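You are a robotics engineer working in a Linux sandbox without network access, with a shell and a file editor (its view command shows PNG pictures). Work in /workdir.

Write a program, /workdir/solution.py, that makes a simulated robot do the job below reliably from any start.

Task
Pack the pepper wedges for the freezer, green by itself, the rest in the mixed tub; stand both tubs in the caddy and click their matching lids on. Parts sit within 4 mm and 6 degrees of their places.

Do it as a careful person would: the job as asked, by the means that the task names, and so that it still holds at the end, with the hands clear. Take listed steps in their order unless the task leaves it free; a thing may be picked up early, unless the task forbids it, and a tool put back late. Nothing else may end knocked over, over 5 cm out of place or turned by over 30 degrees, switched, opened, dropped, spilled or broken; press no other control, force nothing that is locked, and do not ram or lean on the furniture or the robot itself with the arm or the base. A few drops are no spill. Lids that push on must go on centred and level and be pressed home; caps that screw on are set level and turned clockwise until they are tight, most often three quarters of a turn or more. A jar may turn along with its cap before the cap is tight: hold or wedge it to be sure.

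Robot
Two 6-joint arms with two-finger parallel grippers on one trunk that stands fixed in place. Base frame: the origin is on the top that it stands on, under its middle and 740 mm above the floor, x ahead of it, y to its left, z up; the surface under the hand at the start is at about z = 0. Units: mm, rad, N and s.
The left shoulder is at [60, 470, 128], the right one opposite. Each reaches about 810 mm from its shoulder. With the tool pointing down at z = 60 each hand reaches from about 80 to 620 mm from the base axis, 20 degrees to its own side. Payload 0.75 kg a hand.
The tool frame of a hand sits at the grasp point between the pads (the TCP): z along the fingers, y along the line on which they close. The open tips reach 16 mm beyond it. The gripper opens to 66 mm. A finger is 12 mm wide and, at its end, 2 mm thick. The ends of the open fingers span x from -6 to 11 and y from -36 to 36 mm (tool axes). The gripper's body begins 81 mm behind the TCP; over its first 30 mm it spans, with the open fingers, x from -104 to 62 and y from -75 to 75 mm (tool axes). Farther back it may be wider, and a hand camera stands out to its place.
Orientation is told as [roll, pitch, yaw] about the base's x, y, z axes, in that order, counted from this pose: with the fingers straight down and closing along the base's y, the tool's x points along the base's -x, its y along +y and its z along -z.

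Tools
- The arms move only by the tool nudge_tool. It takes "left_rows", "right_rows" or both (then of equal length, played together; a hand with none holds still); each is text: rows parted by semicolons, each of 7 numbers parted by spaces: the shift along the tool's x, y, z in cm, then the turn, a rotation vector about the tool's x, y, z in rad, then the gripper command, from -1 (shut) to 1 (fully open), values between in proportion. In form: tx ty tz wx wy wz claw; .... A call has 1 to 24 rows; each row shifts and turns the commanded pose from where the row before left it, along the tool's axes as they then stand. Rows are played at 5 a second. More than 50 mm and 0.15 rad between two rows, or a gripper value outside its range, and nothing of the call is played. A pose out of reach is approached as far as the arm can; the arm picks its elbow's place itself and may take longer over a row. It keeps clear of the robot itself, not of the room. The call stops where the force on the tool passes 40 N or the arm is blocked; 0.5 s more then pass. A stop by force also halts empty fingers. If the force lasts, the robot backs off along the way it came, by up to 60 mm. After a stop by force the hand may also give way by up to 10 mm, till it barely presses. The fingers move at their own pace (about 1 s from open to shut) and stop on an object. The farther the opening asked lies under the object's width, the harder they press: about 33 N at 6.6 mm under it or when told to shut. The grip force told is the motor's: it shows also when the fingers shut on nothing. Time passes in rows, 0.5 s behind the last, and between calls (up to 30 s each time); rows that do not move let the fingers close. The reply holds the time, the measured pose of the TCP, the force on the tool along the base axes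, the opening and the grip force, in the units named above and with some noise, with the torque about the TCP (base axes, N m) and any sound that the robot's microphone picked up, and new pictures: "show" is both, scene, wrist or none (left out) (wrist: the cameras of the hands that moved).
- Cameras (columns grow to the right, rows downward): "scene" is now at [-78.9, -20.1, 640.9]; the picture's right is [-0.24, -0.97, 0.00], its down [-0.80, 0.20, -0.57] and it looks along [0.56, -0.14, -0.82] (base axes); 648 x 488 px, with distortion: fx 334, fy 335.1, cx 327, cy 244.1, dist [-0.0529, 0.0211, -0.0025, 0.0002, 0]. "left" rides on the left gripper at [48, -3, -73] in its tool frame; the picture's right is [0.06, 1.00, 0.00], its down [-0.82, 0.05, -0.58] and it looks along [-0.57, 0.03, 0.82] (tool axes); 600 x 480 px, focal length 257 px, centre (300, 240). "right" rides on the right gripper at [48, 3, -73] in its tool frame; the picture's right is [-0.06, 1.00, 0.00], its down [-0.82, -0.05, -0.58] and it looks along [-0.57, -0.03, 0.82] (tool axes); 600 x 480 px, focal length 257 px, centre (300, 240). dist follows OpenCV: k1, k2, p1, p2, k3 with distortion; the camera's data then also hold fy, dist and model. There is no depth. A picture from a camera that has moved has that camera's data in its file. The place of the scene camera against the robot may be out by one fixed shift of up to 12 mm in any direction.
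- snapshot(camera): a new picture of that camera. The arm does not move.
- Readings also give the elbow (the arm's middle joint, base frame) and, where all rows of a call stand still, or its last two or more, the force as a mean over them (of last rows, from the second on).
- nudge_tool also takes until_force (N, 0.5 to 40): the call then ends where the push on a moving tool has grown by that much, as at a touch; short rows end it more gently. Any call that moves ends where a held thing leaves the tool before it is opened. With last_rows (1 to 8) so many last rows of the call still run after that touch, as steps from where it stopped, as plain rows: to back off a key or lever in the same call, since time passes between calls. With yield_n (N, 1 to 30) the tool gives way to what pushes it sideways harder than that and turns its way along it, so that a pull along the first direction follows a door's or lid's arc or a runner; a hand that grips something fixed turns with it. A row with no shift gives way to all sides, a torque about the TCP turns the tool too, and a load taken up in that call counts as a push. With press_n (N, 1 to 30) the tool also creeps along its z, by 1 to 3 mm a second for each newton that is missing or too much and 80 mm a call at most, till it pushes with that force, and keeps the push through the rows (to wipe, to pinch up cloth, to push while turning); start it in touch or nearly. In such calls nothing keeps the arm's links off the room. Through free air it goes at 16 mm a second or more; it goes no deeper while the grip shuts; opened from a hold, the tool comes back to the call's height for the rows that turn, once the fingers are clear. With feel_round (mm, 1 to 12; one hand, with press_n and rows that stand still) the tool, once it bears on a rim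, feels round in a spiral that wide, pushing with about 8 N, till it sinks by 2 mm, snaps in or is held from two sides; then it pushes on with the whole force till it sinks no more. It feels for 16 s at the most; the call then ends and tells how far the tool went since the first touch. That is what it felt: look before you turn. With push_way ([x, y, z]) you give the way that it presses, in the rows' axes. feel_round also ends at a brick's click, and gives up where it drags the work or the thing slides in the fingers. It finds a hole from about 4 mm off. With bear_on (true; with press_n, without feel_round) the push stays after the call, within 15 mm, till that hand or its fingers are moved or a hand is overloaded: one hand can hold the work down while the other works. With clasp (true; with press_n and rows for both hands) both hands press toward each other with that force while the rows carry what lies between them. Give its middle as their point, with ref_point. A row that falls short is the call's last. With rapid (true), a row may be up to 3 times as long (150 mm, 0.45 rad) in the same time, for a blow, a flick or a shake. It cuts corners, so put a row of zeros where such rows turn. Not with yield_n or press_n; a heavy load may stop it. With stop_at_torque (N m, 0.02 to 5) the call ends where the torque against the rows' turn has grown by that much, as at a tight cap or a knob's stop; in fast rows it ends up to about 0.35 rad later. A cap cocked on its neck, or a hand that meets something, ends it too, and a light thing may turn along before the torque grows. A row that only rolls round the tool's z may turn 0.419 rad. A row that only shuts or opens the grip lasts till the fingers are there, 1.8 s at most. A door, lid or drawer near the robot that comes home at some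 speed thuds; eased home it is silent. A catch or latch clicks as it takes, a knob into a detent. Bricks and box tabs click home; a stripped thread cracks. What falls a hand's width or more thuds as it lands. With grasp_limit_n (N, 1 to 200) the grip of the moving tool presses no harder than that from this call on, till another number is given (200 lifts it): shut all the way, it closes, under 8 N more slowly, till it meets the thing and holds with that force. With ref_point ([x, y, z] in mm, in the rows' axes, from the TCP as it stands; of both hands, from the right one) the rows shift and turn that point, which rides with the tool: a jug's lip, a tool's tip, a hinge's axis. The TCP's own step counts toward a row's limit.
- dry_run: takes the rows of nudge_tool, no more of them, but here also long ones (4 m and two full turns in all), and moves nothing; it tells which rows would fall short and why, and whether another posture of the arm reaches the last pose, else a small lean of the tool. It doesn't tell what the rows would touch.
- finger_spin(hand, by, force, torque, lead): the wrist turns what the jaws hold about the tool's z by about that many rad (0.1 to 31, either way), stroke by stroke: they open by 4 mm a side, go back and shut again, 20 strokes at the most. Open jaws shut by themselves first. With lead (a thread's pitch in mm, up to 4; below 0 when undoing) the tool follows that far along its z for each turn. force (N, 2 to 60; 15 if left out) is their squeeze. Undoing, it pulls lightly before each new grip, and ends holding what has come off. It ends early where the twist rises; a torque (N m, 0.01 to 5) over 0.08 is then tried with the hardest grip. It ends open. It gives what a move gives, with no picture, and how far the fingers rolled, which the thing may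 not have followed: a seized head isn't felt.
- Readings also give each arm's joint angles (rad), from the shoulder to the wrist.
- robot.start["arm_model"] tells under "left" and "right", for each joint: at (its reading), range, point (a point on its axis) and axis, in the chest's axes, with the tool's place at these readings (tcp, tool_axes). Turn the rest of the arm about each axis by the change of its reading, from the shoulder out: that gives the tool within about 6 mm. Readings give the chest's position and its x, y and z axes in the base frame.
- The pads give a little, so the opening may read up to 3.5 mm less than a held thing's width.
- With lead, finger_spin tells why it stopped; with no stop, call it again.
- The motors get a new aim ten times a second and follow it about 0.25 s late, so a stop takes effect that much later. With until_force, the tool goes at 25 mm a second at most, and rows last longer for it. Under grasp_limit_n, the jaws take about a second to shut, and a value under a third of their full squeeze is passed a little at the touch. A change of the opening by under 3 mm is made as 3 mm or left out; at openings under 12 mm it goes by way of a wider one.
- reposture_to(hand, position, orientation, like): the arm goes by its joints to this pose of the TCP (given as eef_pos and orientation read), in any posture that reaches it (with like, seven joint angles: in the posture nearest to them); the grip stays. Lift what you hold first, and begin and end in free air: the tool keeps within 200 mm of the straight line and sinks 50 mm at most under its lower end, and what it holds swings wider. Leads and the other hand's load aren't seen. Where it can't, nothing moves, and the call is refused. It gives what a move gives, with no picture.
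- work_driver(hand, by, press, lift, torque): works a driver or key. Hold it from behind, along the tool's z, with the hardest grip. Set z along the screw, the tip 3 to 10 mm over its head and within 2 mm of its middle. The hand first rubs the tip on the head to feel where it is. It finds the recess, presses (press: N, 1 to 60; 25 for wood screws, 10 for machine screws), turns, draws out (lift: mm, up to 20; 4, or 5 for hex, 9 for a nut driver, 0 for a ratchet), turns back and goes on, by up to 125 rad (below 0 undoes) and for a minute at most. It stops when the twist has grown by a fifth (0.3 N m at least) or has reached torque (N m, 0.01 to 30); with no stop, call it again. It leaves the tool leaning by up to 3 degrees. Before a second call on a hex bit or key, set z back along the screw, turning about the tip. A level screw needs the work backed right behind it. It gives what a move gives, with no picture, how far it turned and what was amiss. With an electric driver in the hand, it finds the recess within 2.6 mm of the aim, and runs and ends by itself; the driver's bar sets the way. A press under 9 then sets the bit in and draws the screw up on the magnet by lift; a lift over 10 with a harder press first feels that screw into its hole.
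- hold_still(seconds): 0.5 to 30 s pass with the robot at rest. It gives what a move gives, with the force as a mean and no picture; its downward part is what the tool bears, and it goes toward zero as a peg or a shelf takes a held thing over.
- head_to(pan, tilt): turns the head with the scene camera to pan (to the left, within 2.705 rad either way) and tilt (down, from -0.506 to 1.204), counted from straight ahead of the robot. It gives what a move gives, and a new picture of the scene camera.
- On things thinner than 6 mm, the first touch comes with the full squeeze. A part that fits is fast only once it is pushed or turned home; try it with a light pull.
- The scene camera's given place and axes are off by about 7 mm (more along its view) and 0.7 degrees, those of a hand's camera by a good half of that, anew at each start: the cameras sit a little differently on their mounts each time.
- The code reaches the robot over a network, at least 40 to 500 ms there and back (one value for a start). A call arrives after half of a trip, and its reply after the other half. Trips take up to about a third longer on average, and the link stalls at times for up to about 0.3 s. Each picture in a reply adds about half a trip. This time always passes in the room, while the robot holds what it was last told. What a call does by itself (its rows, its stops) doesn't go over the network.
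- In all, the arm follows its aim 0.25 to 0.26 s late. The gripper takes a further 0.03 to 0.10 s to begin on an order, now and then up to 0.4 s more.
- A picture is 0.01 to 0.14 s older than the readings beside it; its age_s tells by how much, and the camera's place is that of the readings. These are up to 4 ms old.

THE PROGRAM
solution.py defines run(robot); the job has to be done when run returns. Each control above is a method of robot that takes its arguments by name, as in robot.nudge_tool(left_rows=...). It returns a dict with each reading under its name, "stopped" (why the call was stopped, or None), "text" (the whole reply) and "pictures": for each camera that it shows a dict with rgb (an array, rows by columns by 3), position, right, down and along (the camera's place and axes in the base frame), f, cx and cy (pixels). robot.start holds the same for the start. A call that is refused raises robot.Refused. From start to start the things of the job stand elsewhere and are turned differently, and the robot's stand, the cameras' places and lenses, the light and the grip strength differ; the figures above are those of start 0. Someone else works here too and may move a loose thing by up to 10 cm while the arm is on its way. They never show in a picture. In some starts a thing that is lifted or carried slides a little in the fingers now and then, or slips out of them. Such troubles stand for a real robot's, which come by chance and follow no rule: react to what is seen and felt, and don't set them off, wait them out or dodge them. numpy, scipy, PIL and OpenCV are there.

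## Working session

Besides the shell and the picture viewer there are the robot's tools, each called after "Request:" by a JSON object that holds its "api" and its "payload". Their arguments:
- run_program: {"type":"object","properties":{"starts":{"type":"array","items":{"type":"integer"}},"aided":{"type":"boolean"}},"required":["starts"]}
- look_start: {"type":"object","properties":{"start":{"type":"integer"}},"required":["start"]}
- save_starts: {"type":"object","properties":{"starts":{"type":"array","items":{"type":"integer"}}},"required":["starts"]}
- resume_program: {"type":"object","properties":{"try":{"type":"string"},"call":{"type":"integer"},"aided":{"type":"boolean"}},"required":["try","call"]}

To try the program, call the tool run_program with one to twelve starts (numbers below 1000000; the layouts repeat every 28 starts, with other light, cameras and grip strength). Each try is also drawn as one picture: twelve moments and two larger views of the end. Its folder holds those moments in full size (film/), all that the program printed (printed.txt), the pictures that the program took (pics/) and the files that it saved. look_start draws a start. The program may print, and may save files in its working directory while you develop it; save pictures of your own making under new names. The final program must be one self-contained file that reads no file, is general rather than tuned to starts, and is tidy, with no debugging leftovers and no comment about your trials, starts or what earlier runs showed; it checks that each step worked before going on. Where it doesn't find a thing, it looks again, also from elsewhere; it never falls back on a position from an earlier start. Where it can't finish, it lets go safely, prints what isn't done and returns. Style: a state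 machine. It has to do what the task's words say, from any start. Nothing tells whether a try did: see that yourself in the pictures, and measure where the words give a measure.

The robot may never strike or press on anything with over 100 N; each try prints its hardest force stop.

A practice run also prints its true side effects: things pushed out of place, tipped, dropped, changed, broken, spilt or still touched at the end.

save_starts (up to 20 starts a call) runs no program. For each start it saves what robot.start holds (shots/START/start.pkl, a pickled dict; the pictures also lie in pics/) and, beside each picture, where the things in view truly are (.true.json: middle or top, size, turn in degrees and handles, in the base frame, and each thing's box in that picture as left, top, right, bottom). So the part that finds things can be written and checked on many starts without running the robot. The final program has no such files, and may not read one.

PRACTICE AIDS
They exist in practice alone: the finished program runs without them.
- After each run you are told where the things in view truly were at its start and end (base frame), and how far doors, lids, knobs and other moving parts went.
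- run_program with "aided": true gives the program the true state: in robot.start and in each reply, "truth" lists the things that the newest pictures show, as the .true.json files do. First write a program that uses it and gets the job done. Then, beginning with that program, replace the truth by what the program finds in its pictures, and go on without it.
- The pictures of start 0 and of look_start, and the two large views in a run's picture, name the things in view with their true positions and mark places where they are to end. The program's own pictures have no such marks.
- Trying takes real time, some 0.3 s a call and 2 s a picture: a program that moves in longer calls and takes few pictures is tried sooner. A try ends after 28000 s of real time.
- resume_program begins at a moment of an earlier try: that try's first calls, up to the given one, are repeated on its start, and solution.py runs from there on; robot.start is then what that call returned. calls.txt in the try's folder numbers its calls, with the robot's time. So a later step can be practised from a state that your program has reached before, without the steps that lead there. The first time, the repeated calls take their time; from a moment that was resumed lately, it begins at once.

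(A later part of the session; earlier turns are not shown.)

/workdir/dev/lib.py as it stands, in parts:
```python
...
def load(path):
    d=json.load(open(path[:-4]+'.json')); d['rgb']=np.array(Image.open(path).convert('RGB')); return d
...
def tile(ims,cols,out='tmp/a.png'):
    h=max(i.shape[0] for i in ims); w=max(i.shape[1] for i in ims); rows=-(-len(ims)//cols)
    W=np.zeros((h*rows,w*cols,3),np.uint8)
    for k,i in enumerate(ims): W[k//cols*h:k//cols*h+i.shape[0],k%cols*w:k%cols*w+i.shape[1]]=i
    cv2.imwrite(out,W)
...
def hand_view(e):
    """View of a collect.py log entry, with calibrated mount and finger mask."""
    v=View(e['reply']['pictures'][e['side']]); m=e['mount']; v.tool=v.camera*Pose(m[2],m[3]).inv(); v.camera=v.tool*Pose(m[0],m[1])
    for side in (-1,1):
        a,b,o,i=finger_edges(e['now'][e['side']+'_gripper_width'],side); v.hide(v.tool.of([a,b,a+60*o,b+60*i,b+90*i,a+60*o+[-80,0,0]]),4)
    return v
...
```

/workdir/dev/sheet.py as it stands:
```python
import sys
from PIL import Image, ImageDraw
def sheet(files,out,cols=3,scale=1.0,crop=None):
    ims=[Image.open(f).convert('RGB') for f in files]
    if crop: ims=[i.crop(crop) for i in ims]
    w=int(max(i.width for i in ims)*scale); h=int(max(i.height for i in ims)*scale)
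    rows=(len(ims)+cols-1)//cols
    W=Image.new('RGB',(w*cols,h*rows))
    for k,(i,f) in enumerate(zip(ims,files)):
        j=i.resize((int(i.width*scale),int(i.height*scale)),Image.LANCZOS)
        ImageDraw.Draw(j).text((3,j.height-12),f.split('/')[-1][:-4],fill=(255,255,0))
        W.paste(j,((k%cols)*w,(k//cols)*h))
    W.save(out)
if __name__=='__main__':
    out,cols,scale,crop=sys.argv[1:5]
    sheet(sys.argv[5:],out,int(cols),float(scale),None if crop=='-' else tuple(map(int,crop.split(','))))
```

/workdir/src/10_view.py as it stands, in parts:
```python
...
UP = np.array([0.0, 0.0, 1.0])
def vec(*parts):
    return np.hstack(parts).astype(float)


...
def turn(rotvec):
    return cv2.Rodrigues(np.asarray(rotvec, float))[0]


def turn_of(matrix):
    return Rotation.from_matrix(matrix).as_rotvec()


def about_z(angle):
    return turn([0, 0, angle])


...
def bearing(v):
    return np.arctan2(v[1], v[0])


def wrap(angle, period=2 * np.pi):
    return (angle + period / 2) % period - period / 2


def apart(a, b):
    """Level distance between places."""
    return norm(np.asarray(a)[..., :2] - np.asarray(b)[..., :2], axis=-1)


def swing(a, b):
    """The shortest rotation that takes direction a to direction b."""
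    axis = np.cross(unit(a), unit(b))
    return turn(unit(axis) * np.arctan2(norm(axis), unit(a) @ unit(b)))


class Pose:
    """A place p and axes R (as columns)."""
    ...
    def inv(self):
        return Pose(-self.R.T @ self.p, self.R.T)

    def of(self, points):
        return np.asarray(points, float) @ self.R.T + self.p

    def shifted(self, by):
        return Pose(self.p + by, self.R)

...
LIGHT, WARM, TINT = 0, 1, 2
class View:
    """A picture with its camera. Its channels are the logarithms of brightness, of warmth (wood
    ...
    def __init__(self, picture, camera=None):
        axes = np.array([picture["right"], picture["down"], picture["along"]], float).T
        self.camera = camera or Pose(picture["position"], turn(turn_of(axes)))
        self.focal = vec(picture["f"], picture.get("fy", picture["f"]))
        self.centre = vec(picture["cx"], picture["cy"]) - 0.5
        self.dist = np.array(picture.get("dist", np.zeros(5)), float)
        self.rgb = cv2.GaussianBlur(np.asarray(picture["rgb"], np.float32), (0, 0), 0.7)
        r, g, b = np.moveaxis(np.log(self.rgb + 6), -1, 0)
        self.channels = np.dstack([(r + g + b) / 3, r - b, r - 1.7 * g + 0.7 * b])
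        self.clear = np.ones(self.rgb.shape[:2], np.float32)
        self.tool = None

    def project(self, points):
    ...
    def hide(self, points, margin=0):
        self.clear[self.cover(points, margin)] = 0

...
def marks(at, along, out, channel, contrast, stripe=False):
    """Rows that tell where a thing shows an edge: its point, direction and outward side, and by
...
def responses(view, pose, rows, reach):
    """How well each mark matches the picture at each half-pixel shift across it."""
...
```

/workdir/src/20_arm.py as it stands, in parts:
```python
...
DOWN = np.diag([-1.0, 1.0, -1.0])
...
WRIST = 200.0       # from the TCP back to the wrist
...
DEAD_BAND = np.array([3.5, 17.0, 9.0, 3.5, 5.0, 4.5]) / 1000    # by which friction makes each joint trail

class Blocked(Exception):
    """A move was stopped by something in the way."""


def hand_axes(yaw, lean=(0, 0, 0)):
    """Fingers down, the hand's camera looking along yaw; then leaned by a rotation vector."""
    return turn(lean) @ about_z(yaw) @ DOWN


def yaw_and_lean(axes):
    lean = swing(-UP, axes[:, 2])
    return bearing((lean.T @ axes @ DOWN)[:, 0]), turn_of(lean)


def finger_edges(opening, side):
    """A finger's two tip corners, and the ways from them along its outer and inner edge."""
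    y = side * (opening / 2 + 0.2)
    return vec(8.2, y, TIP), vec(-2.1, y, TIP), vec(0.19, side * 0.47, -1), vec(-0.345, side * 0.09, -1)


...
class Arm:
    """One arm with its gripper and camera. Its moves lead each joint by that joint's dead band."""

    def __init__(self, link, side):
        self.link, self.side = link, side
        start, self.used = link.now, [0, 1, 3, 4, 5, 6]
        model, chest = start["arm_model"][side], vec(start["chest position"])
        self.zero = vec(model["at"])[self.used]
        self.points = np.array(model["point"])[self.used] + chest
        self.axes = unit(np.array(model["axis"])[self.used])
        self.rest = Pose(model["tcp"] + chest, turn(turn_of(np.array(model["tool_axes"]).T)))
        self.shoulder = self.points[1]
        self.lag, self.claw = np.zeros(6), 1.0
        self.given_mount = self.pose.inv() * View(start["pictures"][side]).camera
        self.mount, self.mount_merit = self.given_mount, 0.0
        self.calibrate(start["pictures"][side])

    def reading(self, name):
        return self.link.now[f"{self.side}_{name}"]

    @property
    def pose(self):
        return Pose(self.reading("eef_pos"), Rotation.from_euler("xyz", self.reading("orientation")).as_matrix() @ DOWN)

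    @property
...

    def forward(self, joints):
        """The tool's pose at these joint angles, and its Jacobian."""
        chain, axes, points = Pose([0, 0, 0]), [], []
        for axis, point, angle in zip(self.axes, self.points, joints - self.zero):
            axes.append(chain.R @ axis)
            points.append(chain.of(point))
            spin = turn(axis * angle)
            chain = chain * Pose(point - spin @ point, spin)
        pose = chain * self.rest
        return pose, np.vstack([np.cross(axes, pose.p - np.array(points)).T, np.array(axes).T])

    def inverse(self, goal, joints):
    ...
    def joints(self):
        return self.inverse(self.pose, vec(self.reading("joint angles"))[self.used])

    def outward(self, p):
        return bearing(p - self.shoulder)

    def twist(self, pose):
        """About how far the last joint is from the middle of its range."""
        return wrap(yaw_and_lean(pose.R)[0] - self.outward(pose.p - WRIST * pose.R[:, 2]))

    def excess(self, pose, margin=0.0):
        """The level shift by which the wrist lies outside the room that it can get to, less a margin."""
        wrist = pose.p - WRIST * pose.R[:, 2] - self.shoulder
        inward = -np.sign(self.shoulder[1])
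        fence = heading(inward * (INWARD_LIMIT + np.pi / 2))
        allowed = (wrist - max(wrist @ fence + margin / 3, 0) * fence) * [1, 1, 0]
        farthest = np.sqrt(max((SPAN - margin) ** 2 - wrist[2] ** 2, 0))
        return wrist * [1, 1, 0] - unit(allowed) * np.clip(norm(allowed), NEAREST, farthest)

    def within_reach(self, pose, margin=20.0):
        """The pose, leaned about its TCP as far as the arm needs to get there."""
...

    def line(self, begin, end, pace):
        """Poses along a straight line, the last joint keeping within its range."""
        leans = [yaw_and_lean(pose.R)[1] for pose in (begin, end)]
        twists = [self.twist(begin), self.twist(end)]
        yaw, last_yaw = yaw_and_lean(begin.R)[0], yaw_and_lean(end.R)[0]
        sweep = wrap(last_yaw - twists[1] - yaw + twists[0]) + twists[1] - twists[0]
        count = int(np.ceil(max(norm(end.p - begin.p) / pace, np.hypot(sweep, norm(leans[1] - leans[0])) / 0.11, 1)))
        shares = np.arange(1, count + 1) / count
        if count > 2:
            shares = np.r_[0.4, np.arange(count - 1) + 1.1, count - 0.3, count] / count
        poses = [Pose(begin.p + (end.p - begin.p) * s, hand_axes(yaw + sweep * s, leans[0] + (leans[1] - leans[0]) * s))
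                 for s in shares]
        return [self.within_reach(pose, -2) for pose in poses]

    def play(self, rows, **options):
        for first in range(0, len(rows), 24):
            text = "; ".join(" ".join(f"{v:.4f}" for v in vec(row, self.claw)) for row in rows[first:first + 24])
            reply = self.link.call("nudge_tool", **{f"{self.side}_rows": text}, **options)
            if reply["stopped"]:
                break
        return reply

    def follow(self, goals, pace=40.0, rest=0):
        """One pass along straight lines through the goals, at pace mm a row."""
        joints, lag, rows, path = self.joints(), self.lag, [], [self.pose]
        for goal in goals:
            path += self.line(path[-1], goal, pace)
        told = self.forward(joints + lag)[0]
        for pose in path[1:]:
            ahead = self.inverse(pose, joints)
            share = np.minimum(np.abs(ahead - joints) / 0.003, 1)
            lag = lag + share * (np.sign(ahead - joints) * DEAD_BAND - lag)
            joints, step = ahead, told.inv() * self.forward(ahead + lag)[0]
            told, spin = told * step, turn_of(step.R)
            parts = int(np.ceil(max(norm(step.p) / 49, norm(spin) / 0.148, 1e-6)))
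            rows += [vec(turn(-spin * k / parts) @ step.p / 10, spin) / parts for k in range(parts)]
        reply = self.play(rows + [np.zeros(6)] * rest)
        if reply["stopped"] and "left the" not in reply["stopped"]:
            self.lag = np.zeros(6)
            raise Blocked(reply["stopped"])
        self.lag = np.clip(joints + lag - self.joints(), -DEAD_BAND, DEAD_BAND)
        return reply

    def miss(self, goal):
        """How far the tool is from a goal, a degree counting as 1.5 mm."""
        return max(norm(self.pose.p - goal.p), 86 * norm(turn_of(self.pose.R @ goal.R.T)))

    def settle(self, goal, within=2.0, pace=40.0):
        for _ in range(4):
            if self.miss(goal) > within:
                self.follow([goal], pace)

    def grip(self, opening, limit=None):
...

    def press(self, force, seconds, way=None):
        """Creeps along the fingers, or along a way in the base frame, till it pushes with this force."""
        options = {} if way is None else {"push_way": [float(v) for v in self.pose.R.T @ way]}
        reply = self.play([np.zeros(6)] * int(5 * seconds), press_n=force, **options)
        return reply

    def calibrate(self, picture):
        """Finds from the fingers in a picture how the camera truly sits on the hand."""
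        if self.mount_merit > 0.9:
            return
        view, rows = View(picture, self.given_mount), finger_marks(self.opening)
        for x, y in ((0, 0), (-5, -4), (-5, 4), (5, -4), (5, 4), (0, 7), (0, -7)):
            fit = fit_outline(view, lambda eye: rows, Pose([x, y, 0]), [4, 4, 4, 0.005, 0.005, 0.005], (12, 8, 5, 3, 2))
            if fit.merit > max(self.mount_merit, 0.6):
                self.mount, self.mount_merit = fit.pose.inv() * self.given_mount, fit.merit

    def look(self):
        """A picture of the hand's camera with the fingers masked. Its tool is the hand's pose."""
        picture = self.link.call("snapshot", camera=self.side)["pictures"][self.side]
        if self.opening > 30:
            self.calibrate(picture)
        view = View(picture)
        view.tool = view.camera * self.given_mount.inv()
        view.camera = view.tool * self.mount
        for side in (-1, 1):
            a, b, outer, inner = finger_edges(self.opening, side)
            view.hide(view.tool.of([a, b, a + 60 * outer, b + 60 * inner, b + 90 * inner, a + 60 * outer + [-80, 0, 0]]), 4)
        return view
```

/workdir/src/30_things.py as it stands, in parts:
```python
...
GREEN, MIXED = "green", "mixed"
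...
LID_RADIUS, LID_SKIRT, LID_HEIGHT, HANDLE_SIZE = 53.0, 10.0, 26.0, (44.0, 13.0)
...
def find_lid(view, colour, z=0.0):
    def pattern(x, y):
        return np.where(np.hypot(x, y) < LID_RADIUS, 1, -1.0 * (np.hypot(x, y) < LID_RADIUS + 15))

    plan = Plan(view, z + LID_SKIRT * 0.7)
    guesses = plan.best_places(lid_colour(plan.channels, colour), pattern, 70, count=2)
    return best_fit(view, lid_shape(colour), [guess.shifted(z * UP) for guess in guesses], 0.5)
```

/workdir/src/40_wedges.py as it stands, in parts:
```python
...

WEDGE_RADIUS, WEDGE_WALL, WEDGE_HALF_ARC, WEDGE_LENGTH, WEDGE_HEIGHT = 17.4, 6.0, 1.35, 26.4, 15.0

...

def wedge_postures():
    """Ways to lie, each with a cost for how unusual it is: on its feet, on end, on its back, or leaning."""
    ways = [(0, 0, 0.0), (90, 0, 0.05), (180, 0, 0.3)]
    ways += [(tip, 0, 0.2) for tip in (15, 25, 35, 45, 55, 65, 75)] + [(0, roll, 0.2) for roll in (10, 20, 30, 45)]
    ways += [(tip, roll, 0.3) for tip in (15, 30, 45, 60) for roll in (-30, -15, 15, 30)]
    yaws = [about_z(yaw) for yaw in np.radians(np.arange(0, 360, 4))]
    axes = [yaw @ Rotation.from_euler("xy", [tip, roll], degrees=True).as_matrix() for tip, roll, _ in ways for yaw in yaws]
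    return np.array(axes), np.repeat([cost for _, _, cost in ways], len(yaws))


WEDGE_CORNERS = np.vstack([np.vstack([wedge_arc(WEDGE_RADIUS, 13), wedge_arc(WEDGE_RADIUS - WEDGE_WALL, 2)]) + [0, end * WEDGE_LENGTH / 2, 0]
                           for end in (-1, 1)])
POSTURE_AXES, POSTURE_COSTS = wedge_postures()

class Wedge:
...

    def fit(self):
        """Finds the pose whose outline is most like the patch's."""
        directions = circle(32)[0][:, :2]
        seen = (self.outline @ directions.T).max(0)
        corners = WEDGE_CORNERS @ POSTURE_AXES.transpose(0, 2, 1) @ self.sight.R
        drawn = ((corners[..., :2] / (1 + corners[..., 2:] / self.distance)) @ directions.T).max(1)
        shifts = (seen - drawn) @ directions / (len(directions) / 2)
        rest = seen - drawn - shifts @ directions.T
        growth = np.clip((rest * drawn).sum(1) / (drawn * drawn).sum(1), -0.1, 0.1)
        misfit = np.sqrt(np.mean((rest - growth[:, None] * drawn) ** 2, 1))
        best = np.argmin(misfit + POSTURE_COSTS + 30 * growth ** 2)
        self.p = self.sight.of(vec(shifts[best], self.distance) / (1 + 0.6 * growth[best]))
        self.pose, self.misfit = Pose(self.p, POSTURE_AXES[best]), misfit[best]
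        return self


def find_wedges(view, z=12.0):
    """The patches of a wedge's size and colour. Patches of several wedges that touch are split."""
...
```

```bash
cd /workdir; python3 - <<'E'
s=open('src/40_wedges.py').read()
a=s.index('WEDGE_RADIUS, WEDGE_WALL'); b=s.index('def wedge_postures')
s=s[:a]+'''def wedge_skin():
    """Points on a wedge's skin. Its x runs from foot to foot, its y along it, and its z to its crown."""
    arc, sections = np.linspace(-1.45, 1.45, 11), [-12.3, 0, 8, 12.3]
    return np.vstack([np.c_[np.interp(y, sections, [15.4, 16.5, 15.6, 11.6]) * np.sin(arc), np.full_like(arc, y),
                            np.interp(y, sections, [13.0, 14.3, 14.5, 14.0]) * np.cos(arc) - 7.5]
                      for y in (-12.3, -6, 0, 4, 8, 12.3)])


'''+s[b:]
a=s.index('WEDGE_CORNERS = '); b=s.index('POSTURE_AXES, POSTURE_COSTS')
s=s[:a]+'WEDGE_SKIN = wedge_skin()\n'+s[b:]
s=s.replace('WEDGE_CORNERS','WEDGE_SKIN')
s=s.replace("ways = [(0, 0, 0.0), (90, 0, 0.05), (180, 0, 0.3)]","ways = [(0, 0, 0.0), (90, 0, 0.05), (-90, 0, 0.05), (180, 0, 0.3)]")
s=s.replace("ways += [(tip, 0, 0.2) for tip in (15, 25, 35, 45, 55, 65, 75)] + [(0, roll, 0.2) for roll in (10, 20, 30, 45)]","ways += [(tip, 0, 0.2) for tip in (-75, -60, -45, -30, -15, 15, 30, 45, 60, 75)]\n    ways += [(0, roll, 0.15) for roll in (-20, -10, 10, 20)]")
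s=s.replace("for tip in (15, 30, 45, 60) for roll in (-30, -15, 15, 30)]","for tip in (-50, -20, 20, 50) for roll in (-20, 20)]")
s=s.replace("np.arange(0, 360, 4)","np.arange(0, 360, 5)")
s=s.replace("seen = (self.outline @ directions.T).max(0)","seen = (self.outline @ directions.T).max(0) + self.distance / 150 * (0.35 if self.colour == GREEN else -0.45)")
s=s.replace("""        growth = np.clip((rest * drawn).sum(1) / (drawn * drawn).sum(1), -0.1, 0.1)
""","""        growth = np.clip((rest * drawn).sum(1) / (drawn * drawn).sum(1), -0.15, 0.15)
""").replace("30 * growth ** 2","20 * growth ** 2")
s=s.replace("""        self.p = self.sight.of(vec(shifts[best], self.distance) / (1 + 0.6 * growth[best]))
        self.pose, self.misfit = Pose(self.p, POSTURE_AXES[best]), misfit[best]
        return self
""","""        axes, ray = POSTURE_AXES[best], self.sight.R @ vec(shifts[best], self.distance)
        height = floor - (WEDGE_SKIN @ axes[2]).min() + 1
        self.p = self.sight.p + ray * (height - self.sight.p[2]) / ray[2]
        self.pose, self.misfit = Pose(self.p, axes), misfit[best]
""").replace("    def fit(self):\n        \"\"\"Finds the pose whose outline is most like the patch's.\"\"\"","    def fit(self, floor):\n        \"\"\"Finds the pose, resting at the floor's height, whose outline is most like the patch's.\"\"\"")
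open('src/40_wedges.py','w').write(s)

s=open('src/20_arm.py').read()
s=s.replace('''class Blocked(Exception):
    """A move was stopped by something in the way."""
''','''class Setback(Exception):
    """A step did not work."""
''')
s=s.replace('''    """One arm with its gripper and camera. Its moves lead each joint by that joint's dead band."""''','''    """One arm with its gripper and camera. Its poses are corrected for the tilt and the height by
    which the readings are seen to be out, and its moves lead each joint by that joint's dead band."""''')
s=s.replace("        self.lag, self.claw = np.zeros(6), 1.0\n","        self.lag, self.claw, self.sightings = np.zeros(6), 1.0, []\n")
s=s.replace("self.given_mount = self.pose.inv()","self.given_mount = self.read_pose.inv()")
s=s.replace('''    def pose(self):
        return Pose(self.reading("eef_pos"), Rotation.from_euler("xyz", self.reading("orientation")).as_matrix() @ DOWN)
''','''    def read_pose(self):
        return Pose(self.reading("eef_pos"), Rotation.from_euler("xyz", self.reading("orientation")).as_matrix() @ DOWN)

    @property
    def pose(self):
        return self.corrected(self.read_pose)
''')
s=s.replace('''    def forward(self, joints):''','''    def corrected(self, pose, way=1):
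        """The true pose for one that is read; with way -1 the other way round."""
        if not self.sightings:
            return pose
        table = np.array(self.sightings)
        weights = table[:, 2] / (apart(table, pose.p) ** 2 + 80 ** 2) ** 2
        *tilt, rise = way * weights @ table[:, 3:] / weights.sum()
        return Pose(pose.p + rise * UP, turn(about_z(self.outward(pose.p)) @ tilt) @ pose.R)

    def forward(self, joints):''')
s=s.replace("return self.inverse(self.pose, vec(","return self.inverse(self.read_pose, vec(")
s=s.replace('''        wrist = pose.p - WRIST * pose.R[:, 2] - self.shoulder
        inward''','''        wrist = self.corrected(pose, -1).of([0, 0, -WRIST]) - self.shoulder
        inward''')
a=s.index('    def line(self'); b=s.index('    def play(self')
s=s[:a]+'''    def between(self, begin, end, shares):
        """Poses at these shares of a straight line, the last joint keeping within its range."""
        (yaw, lean), (last_yaw, last_lean) = yaw_and_lean(begin.R), yaw_and_lean(end.R)
        untwist = self.twist(end) - self.twist(begin)
        sweep = wrap(last_yaw - yaw - untwist) + untwist
        return [Pose(begin.p + (end.p - begin.p) * s, hand_axes(yaw + sweep * s, lean + (last_lean - lean) * s)) for s in shares]

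    def line(self, begin, end, pace):
        """One pose for each row from begin to end, setting off and arriving gently."""
        angle = 2 * norm(turn_of(begin.R.T @ self.between(begin, end, [0.5])[0].R))
        count = int(np.ceil(max(norm(end.p - begin.p) / pace, angle / 0.12, 1)))
        shares = np.r_[0.3, np.arange(1, count), count - 0.3, count] / count if count > 1 else [1.0]
        return [self.within_reach(pose, -2) for pose in self.between(begin, end, shares)]

'''+s[b:]
s=s.replace('''        for goal in goals:
            path += self.line(path[-1], goal, pace)
''','''        for goal in goals:
            if goal is goals[-1] or norm(goal.p - path[-1].p) > 4:
                path += self.line(path[-1], goal, pace)
''')
s=s.replace("ahead = self.inverse(pose, joints)","ahead = self.inverse(self.corrected(pose, -1), joints)")
s=s.replace('''        if reply["stopped"] and "left the" not in reply["stopped"]:
            self.lag = np.zeros(6)
            raise Blocked(reply["stopped"])
''','''        if reply["stopped"]:
            self.lag = np.zeros(6)
            raise Setback(f"the {self.side} hand was stopped: {reply['stopped']}")
''')
s=s.replace('''        self.lag = np.clip(joints + lag - self.joints(), -DEAD_BAND, DEAD_BAND)
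        return reply
''','''        self.lag = np.clip(joints + lag - self.joints(), -DEAD_BAND, DEAD_BAND)
''')
s=s.replace('''    def settle(self, goal, within=2.0, pace=40.0):
        for _ in range(4):
            if self.miss(goal) > within:
                self.follow([goal], pace)
''','''    def settle(self, goal, within, pace=40.0):
        for _ in range(4):
            if self.miss(goal) > within:
                self.follow([goal], pace)
        if self.miss(goal) > within + 8:
            raise Setback(f"the {self.side} hand does not get to its place")

    def rise(self, by, pace=20.0):
        self.follow([self.pose.shifted(by * UP)], pace)
''')
a=s.index('    def press(self'); b=s.index('    def calibrate(self')
s=s[:a]+'''    def press(self, force, seconds):
        """Creeps straight down till it pushes with this force. Tells whether something clicked."""
        reply = self.play([np.zeros(6)] * int(5 * seconds), press_n=force, push_way=[float(v) for v in -self.pose.R[2]])
        return any(word in str(reply.get("heard")) for word in ("snap", "click"))

'''+s[b:]
a=s.index('        view = View(picture)\n        view.tool')
s=s[:a]+'''        view = View(picture)
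        view.read = view.camera * self.given_mount.inv()
        self.place(view)
        for side in (-1, 1):
            a, b, outer, inner = finger_edges(self.opening, side)
            view.hide(view.tool.of([a, b, a + 60 * outer, b + 60 * inner, b + 90 * inner, a + 60 * outer - [80, 0, 0]]), 4)
        return view

    def place(self, view):
        view.tool = self.corrected(view.read)
        view.camera = view.tool * self.mount

    def level(self, view, fit, z=0.0):
        """Learns from a thing that stands level at height z how the readings are out here.
        Corrects the view by that, and gives the thing's pose in it."""
        from_tool = view.tool.inv() * fit.pose
        seen = view.read * from_tool
        upright = swing(seen.R[:, 2], UP)
        rise = z - (view.read.p + upright @ (seen.p - view.read.p))[2]
        trust = 1 / (fit.errors[3:5] @ fit.errors[3:5] + 0.005 ** 2)
        self.sightings.append(vec(view.read.p[:2], trust, about_z(-self.outward(view.read.p)) @ turn_of(upright), rise))
        self.place(view)
        return view.tool * from_tool
'''
s=s.replace('with the fingers masked. Its tool is the hand\'s pose."""','with the fingers masked."""')
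open('src/20_arm.py','w').write(s)
s=open('src/10_view.py').read()
s=s.replace("        self.tool = None\n","        self.read = self.tool = None    # of a hand's camera: the hand's pose as read, and corrected\n")
open('src/10_view.py','w').write(s)
E
cat >> src/30_things.py <<'E'


def handle_yaw(view, lid):
    """The direction of a lid's handle, from the shading along its edges."""
    along = np.linspace(-0.42, 0.42, 12)[:, None] * [HANDLE_SIZE[0], 0, 0]
    yaws, scores = np.radians(np.arange(0, 180, 3)), []
    for yaw in yaws:
        pose = Pose(lid.p, lid.R @ about_z(yaw - lid.yaw))
        near = np.sign(pose.inv().of(view.camera.p)[1])
        rows = np.vstack([marks(along + [0, side * HANDLE_SIZE[1] / 2, z], [1, 0, 0], [0, side, 0], LIGHT, 0.1)
                          for side, z in ((-1, LID_HEIGHT), (1, LID_HEIGHT), (near, LID_SKIRT))])
        match = np.tanh(responses(view, pose, rows, 3)[3] / 2).reshape(3, len(along), -1)
        scores.append(np.abs(match.mean(1)).max(1).sum())
    return yaws[np.argmax(np.convolve(np.tile(scores, 3), [1, 2, 3, 2, 1], "same")[len(yaws):-len(yaws)])]
E
cat > dev/t.py <<'E'
from lib import *
import time
for s in (19,26):
    L=pickle.load(open(f'runs/010_start{s}/log.pkl','rb'))
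    for e in L[1:]:
        t,z=e['extra']; v=hand_view(e)
        if e['tag']=='lid':
            f=max([f for f in(find_lid(v,GREEN),find_lid(v,MIXED)) if f],key=lambda f:-apart(f.pose.p,t['centre'])); print('lid',np.degrees(wrap(handle_yaw(v,f.pose)-np.radians(t['yaw']),np.pi)))
        if e['tag']!='wedge': continue
        t0=time.time(); W=find_wedges(v); w=min(W,key=lambda w:apart(w.p,t['centre'])); w.fit(max(t['foot_top_z'][0],0)); R=w.pose.R
        print(s,z,t['name'][:6],t['tilt'],t['foot_top_z'],w.p-t['centre'],'mis %.2f'%w.misfit,'tip %.0f roll %.0f'%(np.degrees(np.arcsin(abs(R[2,1]))),np.degrees(np.arcsin(abs(R[2,0])))),'up %.1f'%R[2,2],'dyaw %.0f'%np.degrees(wrap(bearing(R[:,0])-np.radians(t['yaw']),np.pi)),round(time.time()-t0,2))
E
python3 dev/t.py
```

```text
19 105 green  90 [0.0, 15.0] [-1.61 -3.54 -1.07] mis 0.35 tip 0 roll 0 up 1.0 dyaw 2 0.09
19 60 green  90 [0.0, 15.0] [-1.85 -3.27 -1.07] mis 0.39 tip 0 roll 0 up 1.0 dyaw 2 0.04
19 105 red pe 90 [10.0, 25.0] [-1.76 -7.64 -1.07] mis 0.28 tip 0 roll 0 up 1.0 dyaw 3 0.05
19 60 red pe 90 [10.0, 25.0] [-2.53 -6.72 -1.07] mis 0.36 tip 0 roll 0 up 1.0 dyaw -2 0.04
19 105 orange 90 [10.0, 25.0] [-2.17 -7.35 -1.07] mis 0.48 tip 0 roll 0 up 1.0 dyaw 3 0.06
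19 60 orange 90 [10.0, 25.0] [-2.77 -6.92 -1.07] mis 0.48 tip 0 roll 0 up 1.0 dyaw 3 0.05
19 105 yellow 90 [0.0, 15.0] [-1.26 -4.18 -1.07] mis 0.31 tip 0 roll 0 up 1.0 dyaw 2 0.05
19 60 yellow 90 [0.0, 15.0] [-1.67 -4.   -1.07] mis 0.27 tip 0 roll 0 up 1.0 dyaw 2 0.04
19 105 green  90 [-1.0, 24.0] [ 1.85 -0.7   1.03] mis 0.30 tip 0 roll 20 up 0.9 dyaw 0 0.05
19 60 green  90 [-1.0, 24.0] [ 3.18  4.02 -4.07] mis 0.41 tip 0 roll 0 up 1.0 dyaw 0 0.05
19 105 green  149 [-5.0, 27.0] [ 1.07 -0.41  2.81] mis 0.43 tip 45 roll 0 up 0.7 dyaw 3 0.05
19 60 green  149 [-5.0, 27.0] [ 0.72 -0.61  3.56] mis 0.39 tip 60 roll 0 up 0.5 dyaw 3 0.04
lid 2.0000000000000027
lid 0.0
26 105 green  90 [10.0, 25.0] [-0.17  2.66 -1.07] mis 0.54 tip 0 roll 0 up 1.0 dyaw 2 0.08
26 60 green  90 [10.0, 25.0] [ 2.19  1.44 -1.07] mis 0.64 tip 0 roll 0 up 1.0 dyaw -3 0.05
26 105 green  90 [0.0, 15.0] [-2.07  2.34 -1.07] mis 0.52 tip 0 roll 0 up 1.0 dyaw -3 0.07
26 60 green  90 [0.0, 15.0] [-0.54  2.24 -1.07] mis 0.54 tip 0 roll 0 up 1.0 dyaw -3 0.11
26 105 red pe 1 [10.0, 36.0] [0.22 4.48 0.3 ] mis 0.37 tip 90 roll 0 up 0.0 dyaw 1 0.06
26 60 red pe 1 [10.0, 36.0] [0.98 4.78 0.3 ] mis 0.26 tip 90 roll 0 up 0.0 dyaw 1 0.05
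26 105 yellow 90 [0.0, 15.0] [-2.68  1.39 -1.07] mis 0.40 tip 0 roll 0 up 1.0 dyaw 1 0.05
26 60 yellow 90 [0.0, 15.0] [-1.09  1.63 -1.07] mis 0.35 tip 0 roll 0 up 1.0 dyaw 1 0.05
26 105 green  90 [10.0, 25.0] [ 8.89  3.12 -1.07] mis 0.42 tip 0 roll 0 up 1.0 dyaw -2 0.05
26 60 green  90 [10.0, 25.0] [ 3.07  3.63 -1.07] mis 0.41 tip 0 roll 0 up 1.0 dyaw 3 0.04
26 105 orange 148 [-5.0, 27.0] [ 7.65 -0.03  2.81] mis 0.39 tip 45 roll 0 up 0.7 dyaw -3 0.05
26 60 orange 148 [-5.0, 27.0] [3.19 1.62 2.81] mis 0.34 tip 45 roll 0 up 0.7 dyaw -3 0.05
lid 0.9999999999999887
lid 0.0
```

```bash
cd /workdir; ls runs/007_start0/pics/*.png | sed 's/.*\///' | tr '\n' ' '; python3 dev/sheet.py tmp/a.png 4 0.75 - $(ls runs/007_start0/pics/*right.png | sed -n '4,15p')
```

```text
000_left.png 000_right.png 000_scene.png 008_right.png 010_right.png 015_right.png 017_right.png 019_right.png 025_right.png 029_left.png 034_right.png 038_right.png 045_right.png 047_right.png 050_right.png 057_right.png 064_right.png 075_right.png 078_right.png 083_right.png 085_right.png 088_right.png 091_right.png 093_right.png 096_right.png 098_right.png 105_right.png 
```

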